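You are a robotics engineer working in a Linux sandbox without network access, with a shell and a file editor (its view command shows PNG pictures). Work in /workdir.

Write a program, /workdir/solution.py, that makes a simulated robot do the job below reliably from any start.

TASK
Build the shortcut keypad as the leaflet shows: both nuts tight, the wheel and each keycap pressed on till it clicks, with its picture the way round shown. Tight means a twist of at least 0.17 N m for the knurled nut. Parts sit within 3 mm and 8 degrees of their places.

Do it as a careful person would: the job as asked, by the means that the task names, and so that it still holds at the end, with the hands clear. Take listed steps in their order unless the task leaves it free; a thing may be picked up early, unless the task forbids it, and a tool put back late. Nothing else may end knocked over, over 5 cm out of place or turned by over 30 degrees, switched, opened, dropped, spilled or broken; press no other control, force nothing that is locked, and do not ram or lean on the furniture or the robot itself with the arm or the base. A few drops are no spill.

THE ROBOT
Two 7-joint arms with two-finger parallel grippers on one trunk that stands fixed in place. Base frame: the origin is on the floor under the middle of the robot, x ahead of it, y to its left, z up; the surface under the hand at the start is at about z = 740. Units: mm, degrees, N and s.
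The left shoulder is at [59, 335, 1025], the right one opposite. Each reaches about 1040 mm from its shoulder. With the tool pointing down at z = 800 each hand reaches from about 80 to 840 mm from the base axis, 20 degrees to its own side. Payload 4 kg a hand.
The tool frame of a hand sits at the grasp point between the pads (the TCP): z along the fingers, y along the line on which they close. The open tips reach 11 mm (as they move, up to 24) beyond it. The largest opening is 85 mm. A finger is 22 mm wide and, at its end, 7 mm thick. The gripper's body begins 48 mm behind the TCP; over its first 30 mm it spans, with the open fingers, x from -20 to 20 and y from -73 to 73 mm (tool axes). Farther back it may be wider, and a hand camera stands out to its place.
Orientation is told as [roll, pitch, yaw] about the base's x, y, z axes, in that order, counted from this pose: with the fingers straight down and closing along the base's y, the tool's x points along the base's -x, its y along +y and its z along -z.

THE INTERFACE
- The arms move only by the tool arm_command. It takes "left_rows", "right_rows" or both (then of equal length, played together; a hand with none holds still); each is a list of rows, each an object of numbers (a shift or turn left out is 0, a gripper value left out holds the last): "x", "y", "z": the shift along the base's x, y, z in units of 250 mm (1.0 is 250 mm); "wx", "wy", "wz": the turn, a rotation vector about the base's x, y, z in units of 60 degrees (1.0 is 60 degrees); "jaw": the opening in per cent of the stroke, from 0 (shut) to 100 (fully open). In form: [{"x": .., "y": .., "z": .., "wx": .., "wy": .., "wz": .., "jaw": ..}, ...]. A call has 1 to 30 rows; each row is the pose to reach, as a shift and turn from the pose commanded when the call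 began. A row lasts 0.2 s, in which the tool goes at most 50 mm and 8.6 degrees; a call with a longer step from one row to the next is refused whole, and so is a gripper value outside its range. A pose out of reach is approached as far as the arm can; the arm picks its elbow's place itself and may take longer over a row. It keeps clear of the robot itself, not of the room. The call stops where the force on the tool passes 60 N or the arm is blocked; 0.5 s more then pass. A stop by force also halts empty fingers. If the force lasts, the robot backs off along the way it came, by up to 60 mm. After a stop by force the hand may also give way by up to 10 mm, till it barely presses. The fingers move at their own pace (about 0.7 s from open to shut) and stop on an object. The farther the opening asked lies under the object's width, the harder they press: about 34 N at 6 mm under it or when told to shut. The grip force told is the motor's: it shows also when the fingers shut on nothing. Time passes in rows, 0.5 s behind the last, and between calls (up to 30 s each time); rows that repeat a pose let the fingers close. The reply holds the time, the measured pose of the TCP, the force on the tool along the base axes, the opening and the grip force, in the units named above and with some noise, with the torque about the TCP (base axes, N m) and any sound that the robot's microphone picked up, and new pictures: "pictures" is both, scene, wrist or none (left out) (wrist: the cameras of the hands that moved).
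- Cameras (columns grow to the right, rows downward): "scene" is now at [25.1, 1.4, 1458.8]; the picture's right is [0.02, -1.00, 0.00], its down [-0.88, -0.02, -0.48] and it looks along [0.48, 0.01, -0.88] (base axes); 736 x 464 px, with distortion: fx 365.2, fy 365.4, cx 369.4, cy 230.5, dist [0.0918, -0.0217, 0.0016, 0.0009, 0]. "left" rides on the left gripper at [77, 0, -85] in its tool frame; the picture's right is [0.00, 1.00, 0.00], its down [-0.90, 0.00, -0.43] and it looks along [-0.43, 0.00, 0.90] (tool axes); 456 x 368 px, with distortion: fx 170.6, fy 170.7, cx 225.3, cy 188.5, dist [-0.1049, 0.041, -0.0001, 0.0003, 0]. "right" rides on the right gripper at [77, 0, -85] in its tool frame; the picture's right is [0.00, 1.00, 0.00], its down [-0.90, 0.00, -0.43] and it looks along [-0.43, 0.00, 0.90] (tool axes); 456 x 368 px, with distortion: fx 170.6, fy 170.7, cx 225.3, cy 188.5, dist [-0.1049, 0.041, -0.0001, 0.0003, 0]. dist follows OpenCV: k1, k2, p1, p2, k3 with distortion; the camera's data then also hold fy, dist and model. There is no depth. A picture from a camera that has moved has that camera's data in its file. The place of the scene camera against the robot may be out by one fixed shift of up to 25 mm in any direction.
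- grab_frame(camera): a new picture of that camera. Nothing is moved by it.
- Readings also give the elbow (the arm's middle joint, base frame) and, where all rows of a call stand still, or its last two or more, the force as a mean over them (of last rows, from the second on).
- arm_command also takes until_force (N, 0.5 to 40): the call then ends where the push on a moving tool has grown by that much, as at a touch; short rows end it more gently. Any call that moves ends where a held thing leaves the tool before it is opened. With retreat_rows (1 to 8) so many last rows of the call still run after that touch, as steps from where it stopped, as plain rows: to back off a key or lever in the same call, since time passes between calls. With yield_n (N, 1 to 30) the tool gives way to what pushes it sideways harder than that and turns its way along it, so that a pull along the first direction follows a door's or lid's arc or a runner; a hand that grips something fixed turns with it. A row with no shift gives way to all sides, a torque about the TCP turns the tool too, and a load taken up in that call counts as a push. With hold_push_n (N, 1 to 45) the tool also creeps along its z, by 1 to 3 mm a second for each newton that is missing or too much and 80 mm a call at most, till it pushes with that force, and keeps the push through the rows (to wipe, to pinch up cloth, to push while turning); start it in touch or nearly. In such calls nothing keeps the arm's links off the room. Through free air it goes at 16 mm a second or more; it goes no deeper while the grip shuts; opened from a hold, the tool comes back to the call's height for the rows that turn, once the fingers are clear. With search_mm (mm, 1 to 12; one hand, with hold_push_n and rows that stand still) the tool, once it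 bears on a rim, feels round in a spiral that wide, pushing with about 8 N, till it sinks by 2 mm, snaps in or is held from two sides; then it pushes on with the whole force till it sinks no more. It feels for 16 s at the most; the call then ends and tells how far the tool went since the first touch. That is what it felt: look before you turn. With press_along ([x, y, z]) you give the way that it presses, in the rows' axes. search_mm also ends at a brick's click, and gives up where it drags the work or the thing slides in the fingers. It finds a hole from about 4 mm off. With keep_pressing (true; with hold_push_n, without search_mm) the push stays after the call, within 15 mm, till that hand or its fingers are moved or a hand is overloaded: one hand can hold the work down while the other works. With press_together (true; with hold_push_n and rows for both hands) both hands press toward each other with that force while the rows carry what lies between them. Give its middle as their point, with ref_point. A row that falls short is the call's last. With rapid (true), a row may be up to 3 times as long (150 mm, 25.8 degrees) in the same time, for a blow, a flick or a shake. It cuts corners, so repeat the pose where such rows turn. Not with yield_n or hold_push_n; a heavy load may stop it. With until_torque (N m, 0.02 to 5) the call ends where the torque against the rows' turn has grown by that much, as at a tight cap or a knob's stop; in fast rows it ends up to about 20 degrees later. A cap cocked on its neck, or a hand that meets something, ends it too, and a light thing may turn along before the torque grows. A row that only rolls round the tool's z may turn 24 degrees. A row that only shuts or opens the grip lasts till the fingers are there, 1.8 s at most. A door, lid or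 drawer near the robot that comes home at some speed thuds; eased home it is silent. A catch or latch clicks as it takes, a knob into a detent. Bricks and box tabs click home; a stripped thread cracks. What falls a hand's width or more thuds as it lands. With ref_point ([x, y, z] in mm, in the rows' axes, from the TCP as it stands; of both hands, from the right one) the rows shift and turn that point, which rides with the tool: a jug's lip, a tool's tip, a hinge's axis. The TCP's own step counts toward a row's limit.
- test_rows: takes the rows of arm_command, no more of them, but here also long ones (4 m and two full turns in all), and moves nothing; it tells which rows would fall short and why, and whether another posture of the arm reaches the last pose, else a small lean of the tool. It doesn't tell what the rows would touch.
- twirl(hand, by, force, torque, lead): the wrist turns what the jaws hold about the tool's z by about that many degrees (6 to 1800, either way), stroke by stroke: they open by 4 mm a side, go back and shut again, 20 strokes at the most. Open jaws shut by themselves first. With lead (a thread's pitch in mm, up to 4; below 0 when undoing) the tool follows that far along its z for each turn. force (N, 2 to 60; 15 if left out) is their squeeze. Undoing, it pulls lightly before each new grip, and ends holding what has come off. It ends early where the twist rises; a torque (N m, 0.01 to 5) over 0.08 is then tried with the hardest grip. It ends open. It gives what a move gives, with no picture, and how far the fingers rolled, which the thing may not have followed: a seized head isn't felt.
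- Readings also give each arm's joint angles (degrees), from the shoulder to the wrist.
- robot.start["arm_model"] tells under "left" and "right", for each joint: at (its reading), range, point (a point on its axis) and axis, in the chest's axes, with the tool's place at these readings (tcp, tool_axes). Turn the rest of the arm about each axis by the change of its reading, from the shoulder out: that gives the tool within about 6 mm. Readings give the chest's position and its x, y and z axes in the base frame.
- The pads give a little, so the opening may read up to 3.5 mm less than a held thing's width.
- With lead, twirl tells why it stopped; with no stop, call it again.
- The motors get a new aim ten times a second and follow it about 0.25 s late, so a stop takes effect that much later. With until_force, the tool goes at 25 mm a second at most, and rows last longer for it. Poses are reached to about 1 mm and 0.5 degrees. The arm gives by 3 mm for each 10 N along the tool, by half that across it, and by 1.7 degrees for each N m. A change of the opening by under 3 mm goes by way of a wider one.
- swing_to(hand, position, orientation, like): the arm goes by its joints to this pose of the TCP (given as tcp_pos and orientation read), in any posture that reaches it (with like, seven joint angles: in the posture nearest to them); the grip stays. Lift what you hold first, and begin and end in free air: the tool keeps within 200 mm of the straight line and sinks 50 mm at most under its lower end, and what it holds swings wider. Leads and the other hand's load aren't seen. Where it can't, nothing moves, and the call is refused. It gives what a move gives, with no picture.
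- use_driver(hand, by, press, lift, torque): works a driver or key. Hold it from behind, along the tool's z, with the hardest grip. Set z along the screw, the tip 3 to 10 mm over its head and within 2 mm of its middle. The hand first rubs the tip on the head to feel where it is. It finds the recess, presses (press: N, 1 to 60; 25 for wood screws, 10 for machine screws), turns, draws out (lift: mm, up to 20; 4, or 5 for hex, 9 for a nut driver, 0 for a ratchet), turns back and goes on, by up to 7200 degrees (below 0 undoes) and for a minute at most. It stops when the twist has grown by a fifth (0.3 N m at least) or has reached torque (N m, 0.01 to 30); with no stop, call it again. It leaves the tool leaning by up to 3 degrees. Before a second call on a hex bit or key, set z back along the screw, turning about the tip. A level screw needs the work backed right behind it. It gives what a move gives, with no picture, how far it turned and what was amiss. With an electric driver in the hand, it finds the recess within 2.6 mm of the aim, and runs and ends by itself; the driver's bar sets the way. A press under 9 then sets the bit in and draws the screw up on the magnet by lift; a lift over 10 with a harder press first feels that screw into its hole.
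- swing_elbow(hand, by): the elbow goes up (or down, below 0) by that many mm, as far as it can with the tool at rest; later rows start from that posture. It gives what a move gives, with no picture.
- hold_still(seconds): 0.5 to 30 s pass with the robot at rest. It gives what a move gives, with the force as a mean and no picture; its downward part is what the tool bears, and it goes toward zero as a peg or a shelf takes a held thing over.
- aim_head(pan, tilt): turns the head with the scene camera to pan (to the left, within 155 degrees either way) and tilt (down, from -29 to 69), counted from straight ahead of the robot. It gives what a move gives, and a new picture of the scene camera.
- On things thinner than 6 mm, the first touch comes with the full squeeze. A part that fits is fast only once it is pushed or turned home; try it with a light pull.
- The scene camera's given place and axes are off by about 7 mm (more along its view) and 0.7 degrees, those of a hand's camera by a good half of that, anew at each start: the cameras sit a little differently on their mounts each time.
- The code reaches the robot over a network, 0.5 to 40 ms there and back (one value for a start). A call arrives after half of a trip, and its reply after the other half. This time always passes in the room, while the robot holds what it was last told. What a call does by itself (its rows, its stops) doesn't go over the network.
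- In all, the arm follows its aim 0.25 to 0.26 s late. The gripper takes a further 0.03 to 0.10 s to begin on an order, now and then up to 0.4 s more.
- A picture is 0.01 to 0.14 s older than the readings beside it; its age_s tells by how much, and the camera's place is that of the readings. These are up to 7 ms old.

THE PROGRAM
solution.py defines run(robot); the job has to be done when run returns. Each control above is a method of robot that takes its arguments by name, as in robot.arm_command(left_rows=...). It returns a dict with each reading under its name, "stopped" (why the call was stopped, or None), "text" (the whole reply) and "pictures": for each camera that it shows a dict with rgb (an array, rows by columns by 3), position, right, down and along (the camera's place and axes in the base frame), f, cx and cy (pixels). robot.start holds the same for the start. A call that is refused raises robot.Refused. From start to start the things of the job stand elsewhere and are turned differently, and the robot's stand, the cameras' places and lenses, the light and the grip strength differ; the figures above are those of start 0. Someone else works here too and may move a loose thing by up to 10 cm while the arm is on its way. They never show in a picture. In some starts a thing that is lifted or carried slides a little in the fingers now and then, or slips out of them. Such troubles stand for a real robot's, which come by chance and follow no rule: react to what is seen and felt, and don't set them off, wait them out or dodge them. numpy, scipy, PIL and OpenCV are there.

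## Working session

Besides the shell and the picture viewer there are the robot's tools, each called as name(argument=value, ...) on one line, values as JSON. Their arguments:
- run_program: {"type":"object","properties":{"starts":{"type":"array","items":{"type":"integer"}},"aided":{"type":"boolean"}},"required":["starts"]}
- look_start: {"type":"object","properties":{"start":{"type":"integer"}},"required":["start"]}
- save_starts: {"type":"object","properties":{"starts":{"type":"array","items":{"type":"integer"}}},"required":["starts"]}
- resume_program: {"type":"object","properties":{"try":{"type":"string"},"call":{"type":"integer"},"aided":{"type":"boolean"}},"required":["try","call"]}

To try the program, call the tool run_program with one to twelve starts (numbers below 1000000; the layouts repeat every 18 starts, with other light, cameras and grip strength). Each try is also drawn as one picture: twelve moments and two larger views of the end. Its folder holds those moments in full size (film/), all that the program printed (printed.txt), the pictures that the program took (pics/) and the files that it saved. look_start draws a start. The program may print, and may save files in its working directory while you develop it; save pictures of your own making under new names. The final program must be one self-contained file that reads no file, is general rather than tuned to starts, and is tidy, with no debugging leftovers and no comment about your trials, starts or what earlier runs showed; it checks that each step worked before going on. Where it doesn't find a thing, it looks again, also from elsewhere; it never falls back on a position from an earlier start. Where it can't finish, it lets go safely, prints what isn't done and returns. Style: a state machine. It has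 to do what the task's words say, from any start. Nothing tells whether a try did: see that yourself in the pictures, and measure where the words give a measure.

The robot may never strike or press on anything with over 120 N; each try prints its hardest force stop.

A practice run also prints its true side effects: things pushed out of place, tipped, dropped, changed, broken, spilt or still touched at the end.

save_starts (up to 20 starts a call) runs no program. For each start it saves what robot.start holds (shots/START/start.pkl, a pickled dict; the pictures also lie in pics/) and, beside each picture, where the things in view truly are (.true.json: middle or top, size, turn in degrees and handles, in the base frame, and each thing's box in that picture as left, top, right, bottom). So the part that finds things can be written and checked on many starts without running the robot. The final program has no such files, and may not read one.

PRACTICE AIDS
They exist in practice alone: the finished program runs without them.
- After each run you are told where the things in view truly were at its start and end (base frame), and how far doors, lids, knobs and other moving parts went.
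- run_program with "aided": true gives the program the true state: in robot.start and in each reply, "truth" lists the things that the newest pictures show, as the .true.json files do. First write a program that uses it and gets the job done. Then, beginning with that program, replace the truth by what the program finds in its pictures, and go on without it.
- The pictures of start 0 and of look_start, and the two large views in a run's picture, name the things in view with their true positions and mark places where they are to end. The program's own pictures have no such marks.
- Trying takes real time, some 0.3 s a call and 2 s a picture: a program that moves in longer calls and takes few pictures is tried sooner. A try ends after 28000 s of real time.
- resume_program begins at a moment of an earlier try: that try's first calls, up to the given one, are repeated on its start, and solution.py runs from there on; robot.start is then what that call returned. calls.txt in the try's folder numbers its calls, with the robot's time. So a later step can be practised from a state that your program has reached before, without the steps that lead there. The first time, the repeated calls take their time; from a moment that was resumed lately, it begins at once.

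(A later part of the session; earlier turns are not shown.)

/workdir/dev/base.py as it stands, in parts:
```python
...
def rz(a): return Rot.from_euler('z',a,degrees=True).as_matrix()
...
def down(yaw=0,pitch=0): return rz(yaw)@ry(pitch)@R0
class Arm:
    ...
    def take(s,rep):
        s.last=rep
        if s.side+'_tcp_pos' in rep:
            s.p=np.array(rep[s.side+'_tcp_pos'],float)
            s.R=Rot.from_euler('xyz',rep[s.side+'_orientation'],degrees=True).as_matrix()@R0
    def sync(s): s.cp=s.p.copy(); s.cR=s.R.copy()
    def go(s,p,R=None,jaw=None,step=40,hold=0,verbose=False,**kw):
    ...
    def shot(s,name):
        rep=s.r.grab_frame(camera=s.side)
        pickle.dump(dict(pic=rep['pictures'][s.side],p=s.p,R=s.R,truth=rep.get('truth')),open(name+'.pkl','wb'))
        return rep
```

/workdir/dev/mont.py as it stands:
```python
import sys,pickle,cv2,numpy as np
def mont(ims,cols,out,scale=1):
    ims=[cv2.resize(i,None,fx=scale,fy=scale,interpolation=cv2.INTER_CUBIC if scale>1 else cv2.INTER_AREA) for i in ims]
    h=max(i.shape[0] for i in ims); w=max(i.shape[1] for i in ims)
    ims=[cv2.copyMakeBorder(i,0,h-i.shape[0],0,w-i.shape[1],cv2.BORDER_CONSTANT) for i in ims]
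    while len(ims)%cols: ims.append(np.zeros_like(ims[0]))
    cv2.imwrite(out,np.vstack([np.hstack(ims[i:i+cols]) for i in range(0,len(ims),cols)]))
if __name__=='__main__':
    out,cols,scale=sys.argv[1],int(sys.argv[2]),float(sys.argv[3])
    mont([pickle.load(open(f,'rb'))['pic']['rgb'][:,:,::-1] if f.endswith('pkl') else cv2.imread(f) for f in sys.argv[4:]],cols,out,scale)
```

View /workdir/tmp/b.png

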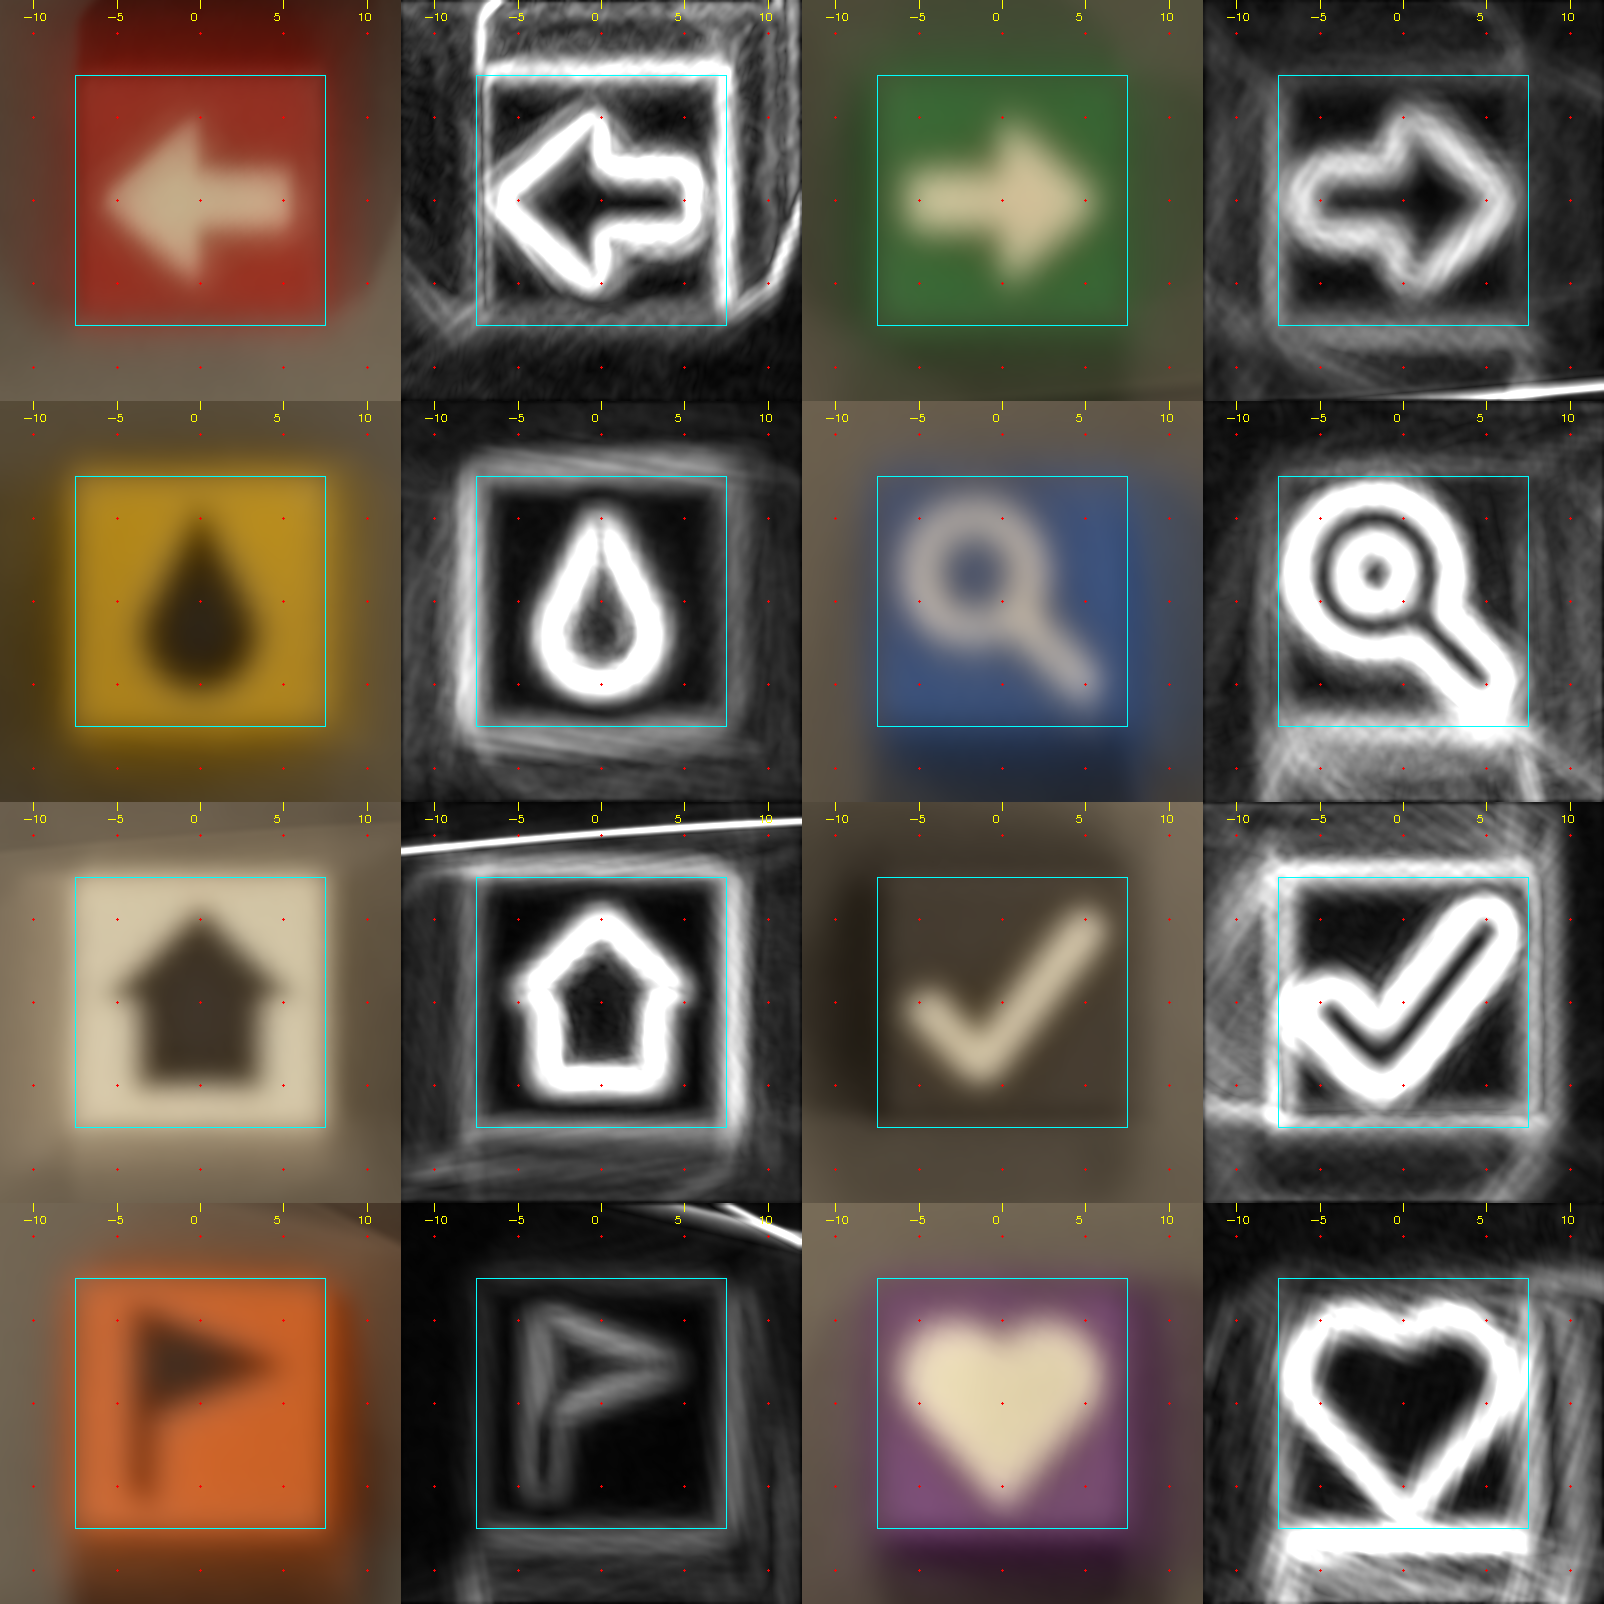

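```bash
cd /workdir && cat >> dev/base.py <<'EOF'
np.set_printoptions(precision=2,suppress=True)
def brief(A,tag):
    r=A.last; s=A.side
    extra=[l for l in r['text'].split('\n') if not l.startswith(('left_','right_','chest','head','time_s'))]
    print(tag,'t',r['time_s'],A.p,r[s+'_orientation'],'F',r[s+'_force'],'M',r[s+'_ft_torque'],'w',r[s+'_grip_width'],r[s+'_grasp_force'],r['stopped'],extra)
def mv(A,p,yaw,tag=None,**kw):
    y0=getattr(A,'yaw',0); n=int(abs(yaw-y0)//150)+1; p0=A.cp.copy()
    import io,contextlib
    with contextlib.redirect_stdout(io.StringIO()):
        for i in range(1,n+1): A.go(p0+(np.array(p,float)-p0)*i/n,down(y0+(yaw-y0)*i/n),**kw)
    A.yaw=yaw
    if tag: brief(A,tag)
def still(A,tag=None,**kw): mv(A,A.cp,A.yaw,tag,**kw)
def fine(A,p,yaw,tag=None,**kw):
    mv(A,p,yaw,**kw); still(A); print('   fine err',A.p-p)
    if tag: brief(A,tag)
def at(c,x,y,z): return np.r_[c[:2]+(rz(c[2])@[x,y,0])[:2],740+z]
EOF
cat dev/base.py > solution.py; cat >> solution.py <<'EOF'
def run(robot):
    L=Arm(robot,'left'); A=Arm(robot,'right')
    mv(A,[400,-420,1050],-30)
    mv(L,[400,280,800],60); still(L); L.sync()
    tips={}
    for w in (85,58,48,22,0):
        mv(L,[400,280,770],60,jaw=w,hold=3)
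        mv(L,[400,280,748],60,f'touch{w}',step=1,until_force=3)
        L.take(robot.hold_still(seconds=1)); brief(L,'  hold'); tips[w]=L.p[2]-740
        mv(L,[400,280,770],60); still(L,'  up'); print(L.p-L.cp); L.sync()
    case=np.array([499.6,-83.45,-3.66])
    def transfer(name,src,gy,w,x,h,cy,seat,clear):
        mv(L,at(src,x,0,80),gy,jaw=w+12)
        fine(L,at(src,x,0,tips[w]+h),gy,name+' down')
        still(L,'grip',jaw=0); L.shot(name+'_grip')
        mv(L,at(src,x,0,80),gy,'lift')
        mv(L,at(case,x,0,80),cy)
        fine(L,at(case,x,0,tips[w]+h+clear),cy,'over'); L.shot(name+'_over')
        mv(L,at(case,x,0,tips[w]+h+seat-3),cy,'lower',step=2,until_force=4); print('expected',at(case,x,0,tips[w]+h+seat))
        still(L,'open',jaw=w+8)
        mv(L,at(case,x,0,90),cy,'up'); still(L); L.sync(); L.shot(name+'_done')
    transfer('battery',np.array([495.95,165.7,109.8]),109.8,22,0,2,176.34,7,14)
    transfer('board',np.array([566.3,136.65,-89.3]),90.7,48,-4,2.5,176.34,19,45)
    transfer('plate',np.array([669,202.83,91.8]),271.8,58,0,1,176.34,20.6,45)
    nut=np.array([473.55,59.75,0])
    mv(L,at(nut,0,0,80),176,jaw=35)
    fine(L,at(nut,0,0,tips[22]+3),176,'nut down')
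    still(L,'grip',jaw=0); L.shot('nut_grip')
    mv(L,at(nut,0,0,80),176,'lift'); mv(L,at(case,-83,0,80),176)
    fine(L,at(case,-83,0,tips[22]+3+44),176,'over'); L.shot('nut_over')
    still(L,'push',hold=8,hold_push_n=4)
    for i in range(4):
        L.take(robot.twirl(hand='left',by=360,force=15,torque=0.22,lead=1.0)); brief(L,'twirl'); r=L.shot(f'nut_tw{i}')
        print([(t['name'],t['centre'],t['yaw'],t['foot_top_z']) for t in r['truth'] if t['name'] in('knurled nut','keypad case')])
    print(L.last.keys())
EOF
```

```text
(no output)
```

run_program(starts=[0], aided=true)

```text
start 0: the program ran to its end; ended at 216 s after 92 calls; force stops 0; side effects: none; picture: runs/006_start0/film.png
truly, at the start (base frame, mm): keypad case middle [500.0, -83.0, 761.0], turned -4.0 degrees; flat battery middle [496.0, 166.0, 746.0], turned 110.0 degrees; switch board middle [566.0, 137.0, 751.0], turned -89.0 degrees; key plate middle [669.0, 203.0, 744.0], turned 92.0 degrees; knurled nut middle [474.0, 60.0, 748.0], turned -157.0 degrees; knurled nut middle [508.0, -169.0, 748.0], turned -50.0 degrees; red keycap middle [606.0, -236.0, 746.0], turned 51.0 degrees; green keycap middle [359.0, -98.0, 746.0], turned -152.0 degrees; yellow keycap middle [351.0, -209.0, 746.0], turned -79.0 degrees; blue keycap middle [651.0, 5.0, 746.0], turned -149.0 degrees; white keycap middle [423.0, 63.0, 746.0], turned 81.0 degrees; black keycap middle [543.0, -9.0, 746.0], turned -55.0 degrees; orange keycap middle [432.0, -239.0, 746.0], turned 169.0 degrees; purple keycap middle [396.0, -298.0, 746.0], turned -163.0 degrees; keypad wheel middle [369.0, 81.0, 748.0], turned 106.0 degrees; keypad leaflet middle [841.0, -25.0, 873.0], turned -89.0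 degrees
truly, at the end (base frame, mm): keypad case middle [498.0, -82.0, 761.0], turned -5.0 degrees; switch board middle [499.0, -82.0, 770.0], turned -5.0 degrees; key plate middle [499.0, -82.0, 765.0], turned -5.0 degrees; knurled nut middle [416.0, -75.0, 779.0], turned -158.0 degrees; knurled nut middle [508.0, -169.0, 748.0], turned -50.0 degrees; red keycap middle [606.0, -236.0, 746.0], turned 51.0 degrees; green keycap middle [359.0, -98.0, 746.0], turned -152.0 degrees; yellow keycap middle [351.0, -209.0, 746.0], turned -79.0 degrees; blue keycap middle [651.0, 5.0, 746.0], turned -149.0 degrees; white keycap middle [423.0, 63.0, 746.0], turned 81.0 degrees; black keycap middle [543.0, -9.0, 746.0], turned -55.0 degrees; orange keycap middle [432.0, -239.0, 746.0], turned 169.0 degrees; purple keycap middle [396.0, -298.0, 746.0], turned -163.0 degrees; keypad wheel middle [369.0, 81.0, 748.0], turned 106.0 degrees; putty eraser middle [498.0, -610.0, 749.0], turned -98.0 degrees; pastels middle [598.0, -600.0, 750.0], turned -84.0 degrees
, 0.01, -0.01] w 23.0 33.9 None ["left joints allow a turn about the tool's z of: [250.0, -200.0]"]
lift t 94.3 [473.2  60.6 822.4] [-0.1, 0.0, 176.1] F [-0.2, 0.0, -0.2] M [-0.01, 0.0, 0.02] w 23.0 33.1 None ["left joints allow a turn about the tool's z of: [250.0, -200.0]"]
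   fine err [0.03 0.55 2.1 ]
over t 98.6 [416.8 -77.6 813. ] [-0.1, 0.0, 176.1] F [-0.2, -0.1, 0.4] M [-0.01, -0.01, 0.02] w 23.0 33.9 None ["left joints allow a turn about the tool's z of: [260.0, -170.0]"]
push t 101.0 [416.6 -78.2 803.9] [-0.1, 0.0, 176.1] F [-0.2, 1.2, 3.6] M [0.04, 0.04, -0.03] w 23.0 34.0 None ["left joints allow a turn about the tool's z of: [260.0, -170.0]"]
twirl t 122.7 [416.  -78.1 803.2] [0.1, -0.3, -3.7] F [-0.2, 0.3, -0.5] M [-0.02, -0.03, -0.04] w 34.8 0.3 None ['fingers rolled: 360.0', 'strokes: 3']
[('keypad case', [499.0, -83.0, 761.0], -4.0, [740.0, 782.0]), ('knurled nut', [416.0, -78.0, 782.0], -157.0, [774.0, 790.0]), ('knurled nut', [508.0, -169.0, 748.0], -50.0, [740.0, 756.0])]
twirl t 153.9 [415.2 -76.2 802.4] [-0.2, -0.6, -4.0] F [0.4, 0.0, 0.3] M [0.02, 0.0, 0.01] w 34.8 0.1 None ['fingers rolled: 360.0', 'strokes: 3']
[('keypad case', [499.0, -82.0, 761.0], -4.0, [740.0, 782.0]), ('knurled nut', [416.0, -76.0, 781.0], -157.0, [773.0, 789.0]), ('knurled nut', [508.0, -169.0, 748.0], -50.0, [740.0, 756.0])]
twirl t 185.1 [416.  -76.2 801.4] [-0.6, -0.6, -4.4] F [-0.5, 0.0, -1.1] M [-0.01, 0.01, 0.02] w 34.8 0.1 None ['fingers rolled: 360.0', 'strokes: 3']
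[('keypad case', [498.0, -83.0, 761.0], -4.0, [740.0, 782.0]), ('knurled nut', [416.0, -77.0, 780.0], -157.0, [772.0, 788.0]), ('knurled nut', [508.0, -169.0, 748.0], -50.0, [740.0, 756.0])]
twirl t 215.8 [415.5 -75.4 800.6] [-0.8, -0.8, -4.2] F [-0.2, -0.8, -0.1] M [0.01, 0.0, -0.01] w 34.8 0.0 None ['fingers rolled: 360.0', 'strokes: 3']
[('keypad case', [498.0, -82.0, 761.0], -5.0, [740.0, 782.0]), ('knurled nut', [416.0, -75.0, 779.0], -158.0, [771.0, 787.0]), ('knurled nut', [508.0, -169.0, 748.0], -50.0, [740.0, 756.0])]
dict_keys(['stopped', 'text', 'time_s', 'left_tcp_pos', 'left_orientation', 'left_force', 'left_mean force', 'left_ft_torque', 'left_grip_width', 'left_grasp_force', 'left_joint angles', 'left_elbow', 'right_tcp_pos', 'right_orientation', 'right_force', 'right_mean force', 'right_ft_torque', 'right_grip_width', 'right_grasp_force', 'right_joint angles', 'right_elbow', 'chest position', 'chest axes', 'head pan, tilt', 'fingers rolled', 'strokes', 'truth', 'pictures'])
```

```bash
cd /workdir && d=$(ls -d runs/* | tail -1) && head -c 8000 $d/printed.txt && python3 dev/mont.py tmp/a.png 4 1 $d/{battery,board,plate}_{grip,over,done}.pkl $d/nut_{grip,over,tw3}.pkl
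```

```text
touch85 t 10.9 [400.6 281.  750.8] [0.0, 0.0, 59.9] F [0.3, 0.5, -0.6] M [-0.02, 0.02, 0.01] w 85.4 0.2 stopped in row 22 (left hand): the force on the tool changed by as much as was asked; the commanded pose now lies on the row's line, as far along as the tool got ["left joints allow a turn about the tool's z of: [130.0, -360.0]", "stopped in row 22 (left hand): the force on the tool changed by as much as was asked; the commanded pose now lies on the row's line, as far along as the tool got"]
  hold t 12.5 [400.8 281.1 750.8] [0.0, 0.0, 59.9] F [0.1, 0.1, 1.2] M [0.01, -0.03, 0.02] w 85.4 0.0 None []
  up t 13.9 [399.9 281.3 770.6] [0.0, 0.0, 59.9] F [0.7, 0.0, 0.3] M [0.0, 0.01, -0.02] w 85.4 0.1 None ["left joints allow a turn about the tool's z of: [130.0, -360.0]"]
[-0.1  1.3  0.6]
touch58 t 18.1 [400.7 279.2 759.3] [0.0, 0.0, 60.4] F [-0.5, 0.4, 0.7] M [0.0, -0.04, 0.01] w 58.4 0.1 stopped in row 12 (left hand): the force on the tool changed by as much as was asked; the commanded pose now lies on the row's line, as far along as the tool got ["left joints allow a turn about the tool's z of: [130.0, -360.0]", "stopped in row 12 (left hand): the force on the tool changed by as much as was asked; the commanded pose now lies on the row's line, as far along as the tool got"]
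  hold t 19.6 [400.9 279.1 759.3] [0.0, 0.0, 60.4] F [0.3, 0.2, 0.1] M [0.04, 0.01, 0.0] w 58.4 0.0 None []
  up t 21.1 [399.7 280.1 770. ] [0.0, 0.0, 59.9] F [0.9, 0.0, -0.2] M [0.01, 0.0, -0.01] w 58.4 0.1 None ["left joints allow a turn about the tool's z of: [130.0, -360.0]"]
[-0.3  0.1  0. ]
touch48 t 25.1 [399.8 279.6 761.3] [0.0, 0.0, 59.9] F [-1.2, 0.4, 0.4] M [0.01, 0.0, 0.0] w 48.4 0.1 stopped in row 11 (left hand): the force on the tool changed by as much as was asked; the commanded pose now lies on the row's line, as far along as the tool got ["left joints allow a turn about the tool's z of: [130.0, -360.0]", "stopped in row 11 (left hand): the force on the tool changed by as much as was asked; the commanded pose now lies on the row's line, as far along as the tool got"]
  hold t 26.6 [399.9 279.6 761.3] [0.0, 0.0, 59.9] F [-0.2, -0.2, -0.1] M [-0.01, -0.01, -0.02] w 48.4 0.0 None []
  up t 28.0 [399.6 280.5 769.9] [0.0, 0.0, 59.9] F [0.2, 1.1, 0.3] M [0.01, 0.02, 0.01] w 48.4 0.0 None ["left joints allow a turn about the tool's z of: [130.0, -360.0]"]
[-0.4  0.5 -0.1]
touch22 t 31.4 [400.4 279.6 763.9] [0.0, 0.0, 60.4] F [0.2, 0.2, 0.0] M [0.05, -0.01, -0.04] w 22.5 0.1 stopped in row 8 (left hand): the force on the tool changed by as much as was asked; the commanded pose now lies on the row's line, as far along as the tool got ["left joints allow a turn about the tool's z of: [130.0, -360.0]", "stopped in row 8 (left hand): the force on the tool changed by as much as was asked; the commanded pose now lies on the row's line, as far along as the tool got"]
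  hold t 33.0 [400.5 279.7 763.9] [0.0, 0.0, 60.4] F [0.1, -0.1, -0.1] M [0.01, 0.02, -0.02] w 22.5 0.1 None []
  up t 34.4 [401.  279.6 769.5] [0.0, 0.0, 59.9] F [-0.3, -0.1, 0.0] M [0.04, -0.04, 0.0] w 22.5 0.0 None ["left joints allow a turn about the tool's z of: [130.0, -360.0]"]
[ 1.  -0.4 -0.5]
touch0 t 37.9 [398.6 280.1 764. ] [0.0, 0.0, 59.9] F [0.4, -0.2, 1.4] M [0.02, 0.01, 0.01] w 0.0 24.6 stopped in row 8 (left hand): the force on the tool changed by as much as was asked; the commanded pose now lies on the row's line, as far along as the tool got ["left joints allow a turn about the tool's z of: [130.0, -360.0]", "stopped in row 8 (left hand): the force on the tool changed by as much as was asked; the commanded pose now lies on the row's line, as far along as the tool got"]
  hold t 39.5 [398.6 280.1 764. ] [0.0, 0.0, 59.9] F [-0.2, 0.2, 0.4] M [0.0, -0.01, 0.04] w 0.0 24.7 None []
  up t 40.9 [399.6 280.2 769.2] [0.0, 0.0, 59.9] F [0.8, 0.2, 0.6] M [-0.03, 0.02, 0.01] w 0.0 24.9 None ["left joints allow a turn about the tool's z of: [130.0, -360.0]"]
[-0.4  0.2 -0.8]
   fine err [ 1.65  0.2  -0.3 ]
battery down t 44.4 [497.6 165.9 765.6] [0.0, 0.0, 109.8] F [0.8, -0.4, 0.4] M [0.03, 0.06, 0.01] w 33.7 0.0 None ["left joints allow a turn about the tool's z of: [180.0, -280.0]"]
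grip t 45.6 [497.6 165.8 765.7] [0.0, 0.0, 109.8] F [-0.2, 0.2, -0.5] M [0.0, 0.0, -0.02] w 22.1 34.2 None ["left joints allow a turn about the tool's z of: [180.0, -280.0]"]
lift t 46.5 [497.5 166.3 821.1] [0.0, 0.1, 109.8] F [0.0, 0.6, 0.0] M [-0.01, 0.04, 0.03] w 22.1 34.2 None ["left joints allow a turn about the tool's z of: [180.0, -280.0]"]
   fine err [0.   0.35 2.  ]
over t 50.3 [499.6 -83.1 781.9] [0.1, 0.1, 176.3] F [0.7, 0.2, -1.2] M [0.0, -0.02, 0.03] w 22.1 33.5 None ["left joints allow a turn about the tool's z of: [250.0, -170.0]"]
lower t 52.1 [500.5 -83.3 774.1] [0.1, 0.1, 176.3] F [0.0, -0.4, 0.6] M [0.01, -0.03, -0.02] w 22.1 34.2 stopped in row 5 (left hand): the force on the tool changed by as much as was asked; the commanded pose now lies on the row's line, as far along as the tool got ["left joints allow a turn about the tool's z of: [250.0, -170.0]", "stopped in row 5 (left hand): the force on the tool changed by as much as was asked; the commanded pose now lies on the row's line, as far along as the tool got"]
expected [499.6  -83.45 772.9 ]
open t 53.3 [500.4 -83.3 774.2] [0.1, 0.1, 176.3] F [-0.4, 0.0, 0.3] M [-0.03, 0.02, -0.03] w 29.6 0.1 None ["left joints allow a turn about the tool's z of: [250.0, -170.0]"]
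up t 54.3 [501.  -83.6 829.5] [0.1, 0.1, 176.3] F [0.2, -0.8, -0.4] M [0.02, 0.04, 0.01] w 30.2 0.1 None ["left joints allow a turn about the tool's z of: [240.0, -160.0]"]
   fine err [-1.15 -0.95  1.7 ]
board down t 59.5 [565.1 139.7 765.5] [-0.3, -0.4, 90.9] F [0.2, -0.9, 0.5] M [0.01, 0.0, -0.03] w 60.0 0.0 None ["left joints allow a turn about the tool's z of: [150.0, -290.0]"]
grip t 61.1 [565.3 140.5 765.7] [-0.3, -0.4, 90.8] F [0.4, 0.6, 0.7] M [0.08, 0.0, -0.01] w 48.0 34.1 None ["left joints allow a turn about the tool's z of: [150.0, -290.0]"]
lift t 62.1 [566.2 141.4 820.7] [-0.3, -0.4, 90.8] F [1.0, 0.3, 0.1] M [0.01, -0.06, -0.01] w 48.0 34.0 None ["left joints allow a turn about the tool's z of: [150.0, -290.0]"]
   fine err [-1.31  1.19  1.3 ]
over t 66.3 [494.3 -82.  810.1] [-0.2, -0.2, 176.4] F [0.0, 0.2, 0.0] M [-0.02, 0.03, 0.02] w 48.0 33.5 None ["left joints allow a turn about the tool's z of: [250.0, -170.0]"]
lower t 67.6 [494.3 -83.5 807.9] [-0.2, -0.2, 176.3] F [0.2, 0.3, -0.2] M [0.01, 0.05, -0.01] w 48.0 33.0 stopped in row 4 (left hand): the force on the tool changed by as much as was asked; the commanded pose now lies on the row's line, as far along as the tool got ["left joints allow a turn about the tool's z of: [250.0, -170.0]", "stopped in row 4 (left hand): the force on the tool changed by as much as was asked; the commanded pose now lies on the row's line, as far along as the tool got"]
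expected [495.61 -83.19 782.8 ]
open t 68.8 [494.4 -82.7 807.8] [-0.1, -0.2, 176.3] F [0.2, -0.3, -0.1] M [-0.04, -0.02, 0.02] w 56.0 0.1 None ["left joints allow a turn about the tool's z of: [250.0, -170.0]"]
up t 69.5 [495.5 -82.3 830.3] [-0.1, -0.2, 176.3] F [0.5, 1.0, -0.5] M [-0.04, 0.03, -0.03] w 56.0 0.0 None ["left joints allow a turn about the tool's z of: [250.0, -160.0]"]
   fine err [ 0.1   0.07 -1.3 ]
plate down t 74.9 [669.1 202.9 759. ] [0.2, 0.3, -88.0] F [-0.3, 0.0, 0.3] M [0.01, 0.01, -0.03] w 69.9 0.0 None ["left joints allow a turn about the tool's z of: [310.0, -100.0]"]
grip t 76.3 [669.1 202.9 759.6] [0.2, 0.3, -88.0] F [-0.9, 0.0, 0.3] M [-0.01, 0.02, -0.01] w 57.8 33.3 None ["left joints allow a turn about the tool's z of: [310.0, -100.0]"]
lift t 77.3 [669.1 203.1 817.6] [0.1, 0.4, -88.0] F [0.1, 0.3, -2.7] M [0.03, -0.01, 0.0] w 57.8 33.3 None ["left joints allow a turn about the tool's z of: [300.0, -100.0]"]
   fine err [-0.7   0.35 -0.7 ]
over t 81.7 [498.9 -83.1 804.6] [0.3, 0.2, 176.7] F [-1.1, 0.3, 0.1] M [0.0, 0.01, 0.03] w 57.8 33.4 None [
```

View /workdir/tmp/a.png

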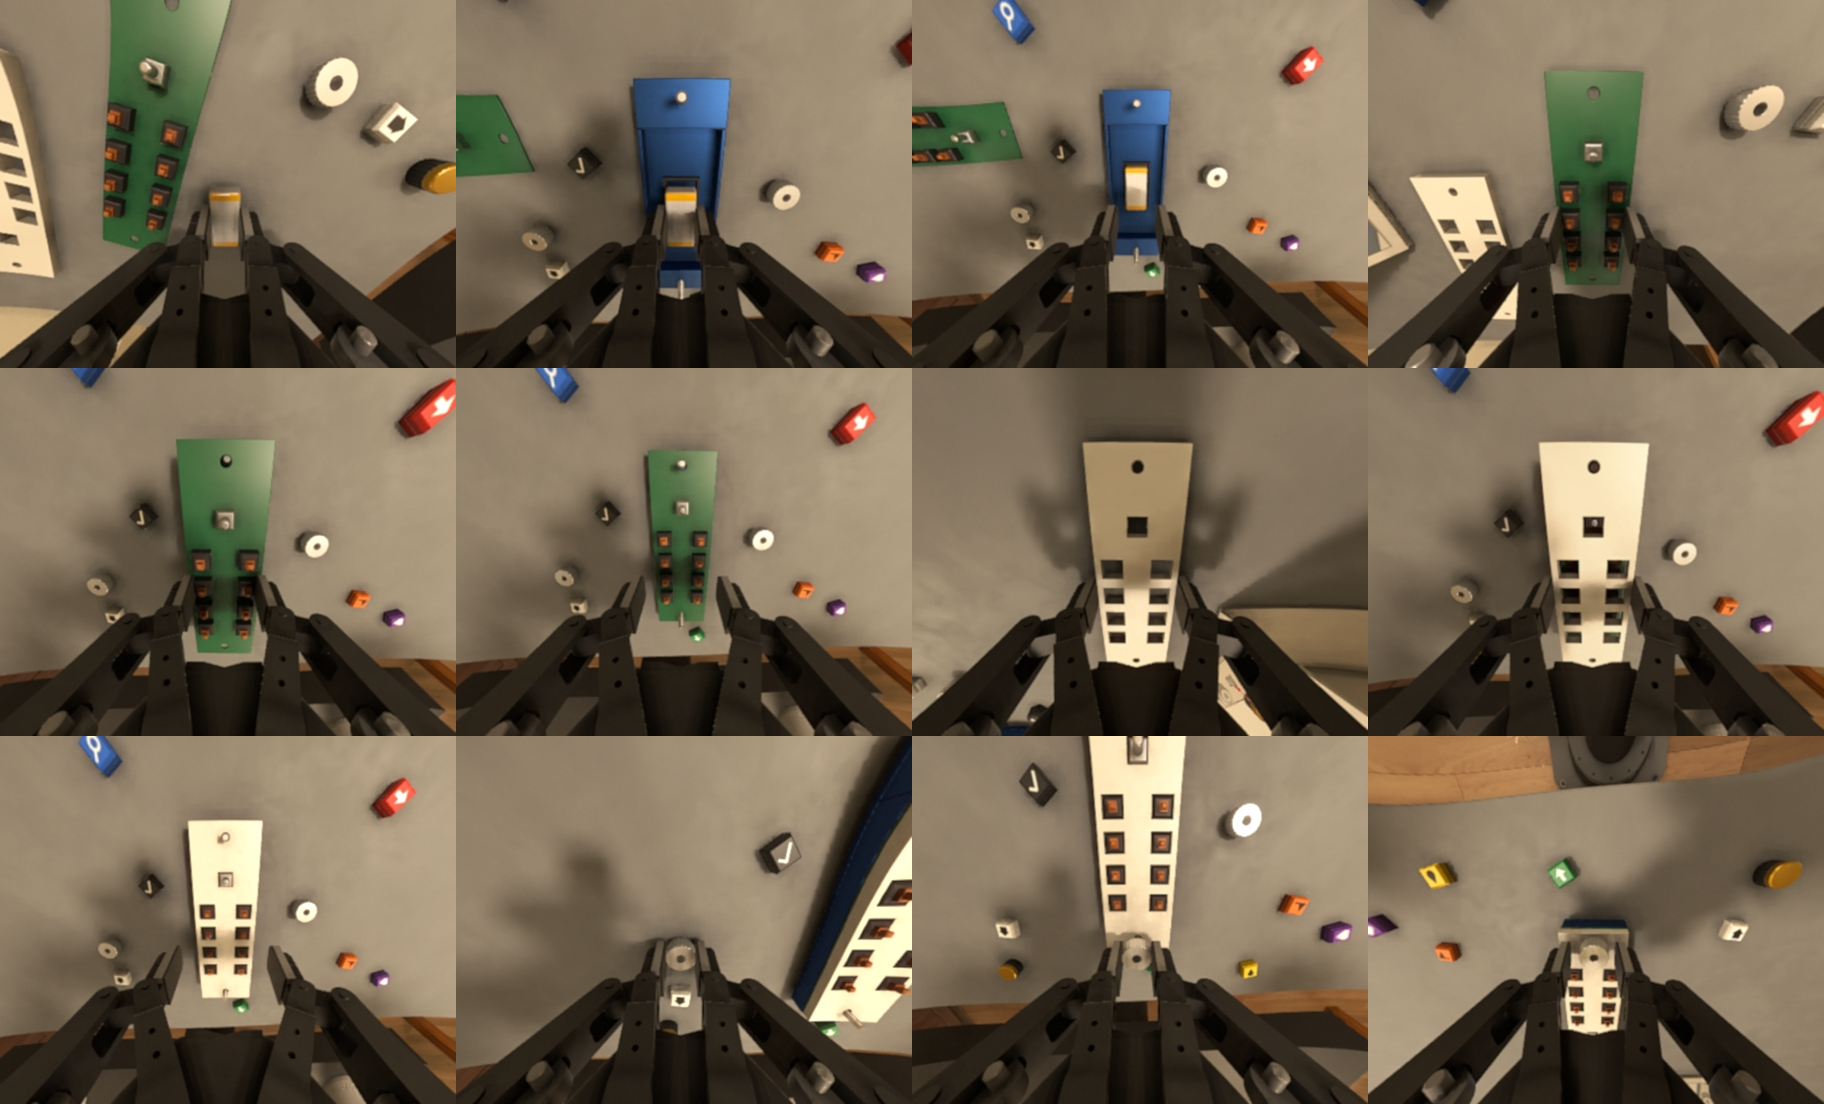

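```bash
cd /workdir && cat dev/base.py > solution.py; cat >> solution.py <<'EOF'
def run(robot):
    A=Arm(robot,'right'); rng=np.random.default_rng(0); log=[]
    def step(tag,d,**kw):
        t=A.last['time_s']; A.go(A.cp+d,**kw); log.append((tag,np.array(d),A.p-A.cp,A.last['time_s']-t,A.last['right_orientation']))
    def u():
        v=rng.normal(size=3); return v/np.linalg.norm(v)
    step('big',[0,100,-150])
    for size in (30,8,3,1.5,.7,.3):
        for i in range(7):
            step(f'm{size}',u()*size)
            if i<3: step('  zero',np.zeros(3),hold=i)
    for i in range(6): step('slow3',u()*3,step=.5)
    for i in range(5): step('slow10',u()*10,step=1)
    for i in range(5): step('uf3',u()*3,until_force=10)
    for i in range(5): step('yield3',u()*3,yield_n=10)
    for i in range(4): step('hold3',u()*3,hold=5)
    for i in range(10): step('creep',[.15,0,0])
    for i in range(10): step('creep',[-.15,0,0])
    for l in log: print(l[0],l[1],'err',l[2],round(l[3],1))
    pickle.dump(log,open('log.pkl','wb'))
EOF
```

```text
(no output)
```

run_program(starts=[0], aided=true)

```text
start 0: the program ran to its end; ended at 102 s after 106 calls; force stops 0; side effects: none; picture: runs/007_start0/film.png
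truly, at the start (base frame, mm): keypad case middle [500.0, -83.0, 761.0], turned -4.0 degrees; flat battery middle [496.0, 166.0, 746.0], turned 110.0 degrees; switch board middle [566.0, 137.0, 751.0], turned -89.0 degrees; key plate middle [669.0, 203.0, 744.0], turned 92.0 degrees; knurled nut middle [474.0, 60.0, 748.0], turned -157.0 degrees; knurled nut middle [508.0, -169.0, 748.0], turned -50.0 degrees; red keycap middle [606.0, -236.0, 746.0], turned 51.0 degrees; green keycap middle [359.0, -98.0, 746.0], turned -152.0 degrees; yellow keycap middle [351.0, -209.0, 746.0], turned -79.0 degrees; blue keycap middle [651.0, 5.0, 746.0], turned -149.0 degrees; white keycap middle [423.0, 63.0, 746.0], turned 81.0 degrees; black keycap middle [543.0, -9.0, 746.0], turned -55.0 degrees; orange keycap middle [432.0, -239.0, 746.0], turned 169.0 degrees; purple keycap middle [396.0, -298.0, 746.0], turned -163.0 degrees; keypad wheel middle [369.0, 81.0, 748.0], turned 106.0 degrees; keypad leaflet middle [841.0, -25.0, 873.0], turned -89.0 degrees
truly, at the end (base frame, mm): keypad case middle [500.0, -83.0, 761.0], turned -4.0 degrees; flat battery middle [496.0, 166.0, 746.0], turned 110.0 degrees; switch board middle [566.0, 137.0, 751.0], turned -89.0 degrees; key plate middle [669.0, 203.0, 744.0], turned 92.0 degrees; knurled nut middle [474.0, 60.0, 748.0], turned -157.0 degrees; knurled nut middle [508.0, -169.0, 748.0], turned -50.0 degrees; red keycap middle [606.0, -236.0, 746.0], turned 51.0 degrees; green keycap middle [359.0, -98.0, 746.0], turned -152.0 degrees; yellow keycap middle [351.0, -209.0, 746.0], turned -79.0 degrees; blue keycap middle [651.0, 5.0, 746.0], turned -149.0 degrees; white keycap middle [423.0, 63.0, 746.0], turned 81.0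 degrees; black keycap middle [543.0, -9.0, 746.0], turned -55.0 degrees; orange keycap middle [432.0, -239.0, 746.0], turned 169.0 degrees; purple keycap middle [396.0, -298.0, 746.0], turned -163.0 degrees; keypad wheel middle [369.0, 81.0, 748.0], turned 106.0 degrees; keypad leaflet middle [841.0, -25.0, 873.0], turned -89.0 degrees
.45 -0.58] 0.7
m0.3 [0.2  0.22 0.02] err [-0.74  0.23 -0.6 ] 0.7
m0.3 [-0.26 -0.02 -0.14] err [-0.38  0.05  0.34] 0.7
slow3 [-2.75  0.5  -1.1 ] err [ 0.17 -0.25  0.64] 2.0
slow3 [-2.07 -2.1   0.54] err [-0.96 -0.55  0.2 ] 1.9
slow3 [ 0.79  2.9  -0.03] err [0.26 1.06 0.33] 1.9
slow3 [1.49 2.01 1.65] err [-0.04  0.15 -0.52] 1.7
slow3 [-2.64  1.37  0.38] err [ 0.4  -0.52  0.5 ] 2.0
slow3 [1.87 1.64 1.69] err [ 0.54 -0.16 -0.08] 1.9
slow10 [ 1.63 -1.83 -9.7 ] err [ 0.41 -0.23  0.51] 2.5
slow10 [-0.81 -5.95  8.  ] err [ 0.52  0.22 -0.28] 2.8
slow10 [-3.2   0.93 -9.43] err [-0.08 -0.71  0.74] 2.7
slow10 [-3.25 -0.07 -9.46] err [ 0.87 -0.53 -0.3 ] 2.5
slow10 [ 2.45 -0.86 -9.66] err [-0.28  0.33 -0.24] 2.7
uf3 [-2.91  0.62 -0.36] err [0.83 0.81 0.12] 0.8
uf3 [-0.83 -0.37  2.86] err [ 0.27 -0.72  0.66] 0.7
uf3 [-0.1   0.17 -2.99] err [-0.63 -0.59  0.05] 0.7
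uf3 [2.28 1.27 1.48] err [-0.81 -0.76 -0.12] 0.8
uf3 [0.14 2.78 1.12] err [ 0.04 -1.14 -0.25] 0.7
yield3 [ 1.15 -0.28 -2.76] err [-1.01 -0.46 -0.19] 0.7
yield3 [ 1.4  -2.63 -0.33] err [-0.71 -1.42  0.24] 0.7
yield3 [-0.5  -2.55  1.5 ] err [-0.21 -0.97 -0.06] 0.8
yield3 [-0.85 -1.85  2.2 ] err [-0.46 -0.72  0.03] 0.7
yield3 [-0.95  2.76  0.7 ] err [-0.31 -0.48 -0.66] 0.7
hold3 [-0.6  -2.44 -1.64] err [ 0.19 -0.24 -0.12] 1.8
hold3 [ 2.9  -0.14 -0.76] err [-0.31 -0.61 -0.57] 1.7
hold3 [ 2.28 -1.78 -0.81] err [-0.79 -0.63 -0.56] 1.7
hold3 [-1.41  1.75 -1.98] err [-0.18 -0.48 -0.67] 1.7
creep [0.15 0.   0.  ] err [-0.23 -0.68  0.63] 0.8
creep [0.15 0.   0.  ] err [-0.38 -0.68  0.53] 0.7
creep [0.15 0.   0.  ] err [-0.53 -0.68  0.53] 0.7
creep [0.15 0.   0.  ] err [ 0.22 -0.28 -0.67] 0.7
creep [0.15 0.   0.  ] err [ 0.07 -0.28 -0.57] 0.8
creep [0.15 0.   0.  ] err [ 0.12 -0.48  0.43] 0.7
creep [0.15 0.   0.  ] err [-0.03 -0.48  0.43] 0.7
creep [0.15 0.   0.  ] err [-0.38 -1.68 -0.47] 0.8
creep [0.15 0.   0.  ] err [-0.53 -1.58 -0.47] 0.7
creep [0.15 0.   0.  ] err [-0.58 -0.48  0.63] 0.7
creep [-0.15  0.    0.  ] err [-0.43 -0.58  0.63] 0.7
creep [-0.15  0.    0.  ] err [-0.28 -0.58  0.53] 0.8
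creep [-0.15  0.    0.  ] err [ 0.07 -1.48 -0.57] 0.7
creep [-0.15  0.    0.  ] err [ 0.12 -1.28 -0.57] 0.7
creep [-0.15  0.    0.  ] err [ 0.27 -1.28 -0.47] 0.7
creep [-0.15  0.    0.  ] err [ 0.42 -1.28 -0.47] 0.8
creep [-0.15  0.    0.  ] err [ 0.57 -1.28 -0.47] 0.7
creep [-0.15  0.    0.  ] err [ 0.72 -1.28 -0.47] 0.7
creep [-0.15  0.    0.  ] err [ 0.57 -0.38  0.43] 0.8
creep [-0.15  0.    0.  ] err [ 0.72 -0.48  0.43] 0.7
```

```bash
cd /workdir && d=$(ls -d runs/* | tail -1) && head -62 $d/printed.txt; grep -A12 'plate down' runs/006_start0/printed.txt | cut -c1-130 | tail -9
```

```text
big [   0  100 -150] err [-1.   0.2 -1.4] 1.5
m30 [ 5.66 -5.95 28.85] err [ 0.54 -0.75  0.05] 0.8
  zero [0. 0. 0.] err [ 0.64 -0.45  0.15] 0.7
m30 [  4.81 -24.54  16.57] err [ 0.83 -0.5  -0.22] 0.9
  zero [0. 0. 0.] err [ 0.73 -0.2  -0.72] 0.9
m30 [ 22.25  16.16 -12.01] err [0.68 1.64 0.18] 0.7
  zero [0. 0. 0.] err [0.38 1.54 0.38] 1.2
m30 [-26.9  -13.25   0.88] err [0.58 0.39 1.11] 0.7
m30 [-26.35  -2.48 -14.12] err [0.94 0.47 0.43] 0.7
m30 [-22.75 -16.91  -9.83] err [0.89 0.28 0.75] 0.7
m30 [10.95 27.72 -3.42] err [ 0.64 -0.34  1.07] 0.8
m8 [ 7.01 -3.41  1.8 ] err [0.13 0.17 1.27] 0.7
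  zero [0. 0. 0.] err [0.03 0.17 1.37] 0.7
m8 [ 6.16  0.64 -5.07] err [-0.12  0.63  0.54] 0.8
  zero [0. 0. 0.] err [-0.22  0.53  0.64] 0.9
m8 [-7.01 -3.48  1.67] err [-0.12 -0.19 -0.04] 0.7
  zero [0. 0. 0.] err [ 0.08 -0.09  0.06] 1.1
m8 [-7.74 -1.6  -1.22] err [ 0.62 -0.29  0.48] 0.8
m8 [6.35 2.52 4.17] err [ 0.58 -0.11  0.21] 0.7
m8 [-5.08 -1.01  6.09] err [ 0.56 -0.4   1.12] 0.7
m8 [ 4.83 -4.08  4.9 ] err [-0.17 -0.43  1.72] 0.7
m3 [2.56 1.48 0.5 ] err [-0.93 -1.21  0.92] 0.8
  zero [0. 0. 0.] err [-0.93 -1.21  0.92] 0.7
m3 [-0.38  1.78  2.39] err [-0.65  0.41  0.83] 0.7
  zero [0. 0. 0.] err [-0.55  0.31  0.73] 1.0
m3 [2.39 1.75 0.47] err [ 0.06 -0.33  0.05] 0.7
  zero [0. 0. 0.] err [-0.04 -0.43  0.05] 1.1
m3 [-2.64 -0.01  1.43] err [-0.01 -0.12  0.02] 0.7
m3 [-2.73  0.84  0.91] err [-0.37 -0.06  0.01] 0.8
m3 [ 1.37 -2.33 -1.3 ] err [-0.34  0.07  0.71] 0.7
m3 [-0.61 -1.64  2.44] err [-0.13 -0.39  0.47] 0.7
m1.5 [-1.15  0.76 -0.6 ] err [-0.28  0.05  0.67] 0.8
  zero [0. 0. 0.] err [-0.28 -0.15  0.77] 0.7
m1.5 [1.1  0.92 0.44] err [-0.29 -0.57  0.53] 0.7
  zero [0. 0. 0.] err [-0.39 -0.17  0.43] 1.0
m1.5 [-1.43  0.03  0.44] err [ 0.05  0.1  -0.01] 0.7
  zero [0. 0. 0.] err [ 0.05  0.1  -0.11] 1.1
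m1.5 [ 0.69 -0.43  1.26] err [-0.65 -0.68 -0.27] 0.7
m1.5 [-1.13 -0.57  0.8 ] err [-0.51 -0.21 -0.27] 0.8
m1.5 [0.04 1.49 0.14] err [-0.45 -0.6  -0.42] 0.7
m1.5 [-0.72 -0.43 -1.24] err [ 0.27 -0.07 -0.17] 0.7
m0.7 [-0.58  0.29  0.26] err [-0.35 -0.46  0.66] 0.8
  zero [0. 0. 0.] err [-0.35 -0.46  0.56] 0.7
m0.7 [ 0.4  -0.23  0.52] err [-0.75 -0.23  0.04] 0.7
  zero [0. 0. 0.] err [-0.75 -0.23  0.04] 0.9
m0.7 [-0.12  0.66 -0.18] err [-0.63  0.21  0.42] 0.8
  zero [0. 0. 0.] err [-0.63  0.21  0.32] 1.1
m0.7 [-0.4   0.14  0.56] err [-0.23  0.07 -0.24] 0.7
m0.7 [ 0.08 -0.28 -0.64] err [-0.31  0.35  0.4 ] 0.7
m0.7 [-0.55  0.2   0.39] err [0.24 0.16 0.01] 0.8
m0.7 [-0.08 -0.54  0.44] err [-0.58  0.7  -0.33] 0.7
m0.3 [-0.24 -0.13  0.12] err [-0.33  0.83 -0.54] 0.7
  zero [0. 0. 0.] err [-0.33  0.83 -0.54] 0.8
m0.3 [-0.29  0.05 -0.07] err [-0.05  0.78 -0.47] 0.7
  zero [0. 0. 0.] err [-0.05  0.78 -0.47] 0.9
m0.3 [ 0.14 -0.09  0.25] err [-0.18  0.47 -0.12] 0.9
  zero [0. 0. 0.] err [-0.28  0.47 -0.12] 1.1
m0.3 [ 0.12 -0.13  0.24] err [-0.4   0.6  -0.36] 0.8
m0.3 [0.14 0.16 0.22] err [-0.54  0.45 -0.58] 0.7
m0.3 [0.2  0.22 0.02] err [-0.74  0.23 -0.6 ] 0.7
m0.3 [-0.26 -0.02 -0.14] err [-0.38  0.05  0.34] 0.7
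slow3 [-2.75  0.5  -1.1 ] err [ 0.17 -0.25  0.64] 2.0
over t 81.7 [498.9 -83.1 804.6] [0.3, 0.2, 176.7] F [-1.1, 0.3, 0.1] M [0.0, 0.01, 0.03] w 57.8 33.4 None ["left joints allow a tu
lower t 85.3 [499.9 -83.7 780.6] [0.2, 0.2, 176.7] F [0.2, -0.2, -1.2] M [-0.04, -0.05, 0.0] w 57.8 33.1 stopped in row 14 (left h
expected [499.6  -83.45 780.9 ]
open t 86.5 [499.8 -83.7 780.6] [0.2, 0.3, 176.2] F [0.7, 0.3, -0.2] M [-0.02, 0.02, -0.03] w 66.5 0.1 None ["left joints allow a 
up t 87.5 [498.8 -82.3 827.6] [0.1, 0.1, 176.2] F [0.3, -0.1, -0.5] M [-0.04, -0.04, -0.01] w 66.5 0.1 None ["left joints allow a 
   fine err [ 0.25 -0.25  2.5 ]
nut down t 92.1 [473.8  59.5 769.4] [-0.1, 0.0, 176.1] F [-0.6, 0.7, -0.1] M [0.02, -0.02, 0.0] w 35.9 0.0 None ["left joints allo
grip t 93.2 [473.8  59.5 769.3] [-0.1, 0.0, 176.1] F [-0.6, -0.1, -0.4] M [0.02, 0.01, -0.01] w 23.0 33.9 None ["left joints allow
lift t 94.3 [473.2  60.6 822.4] [-0.1, 0.0, 176.1] F [-0.2, 0.0, -0.2] M [-0.01, 0.0, 0.02] w 23.0 33.1 None ["left joints allow a
```

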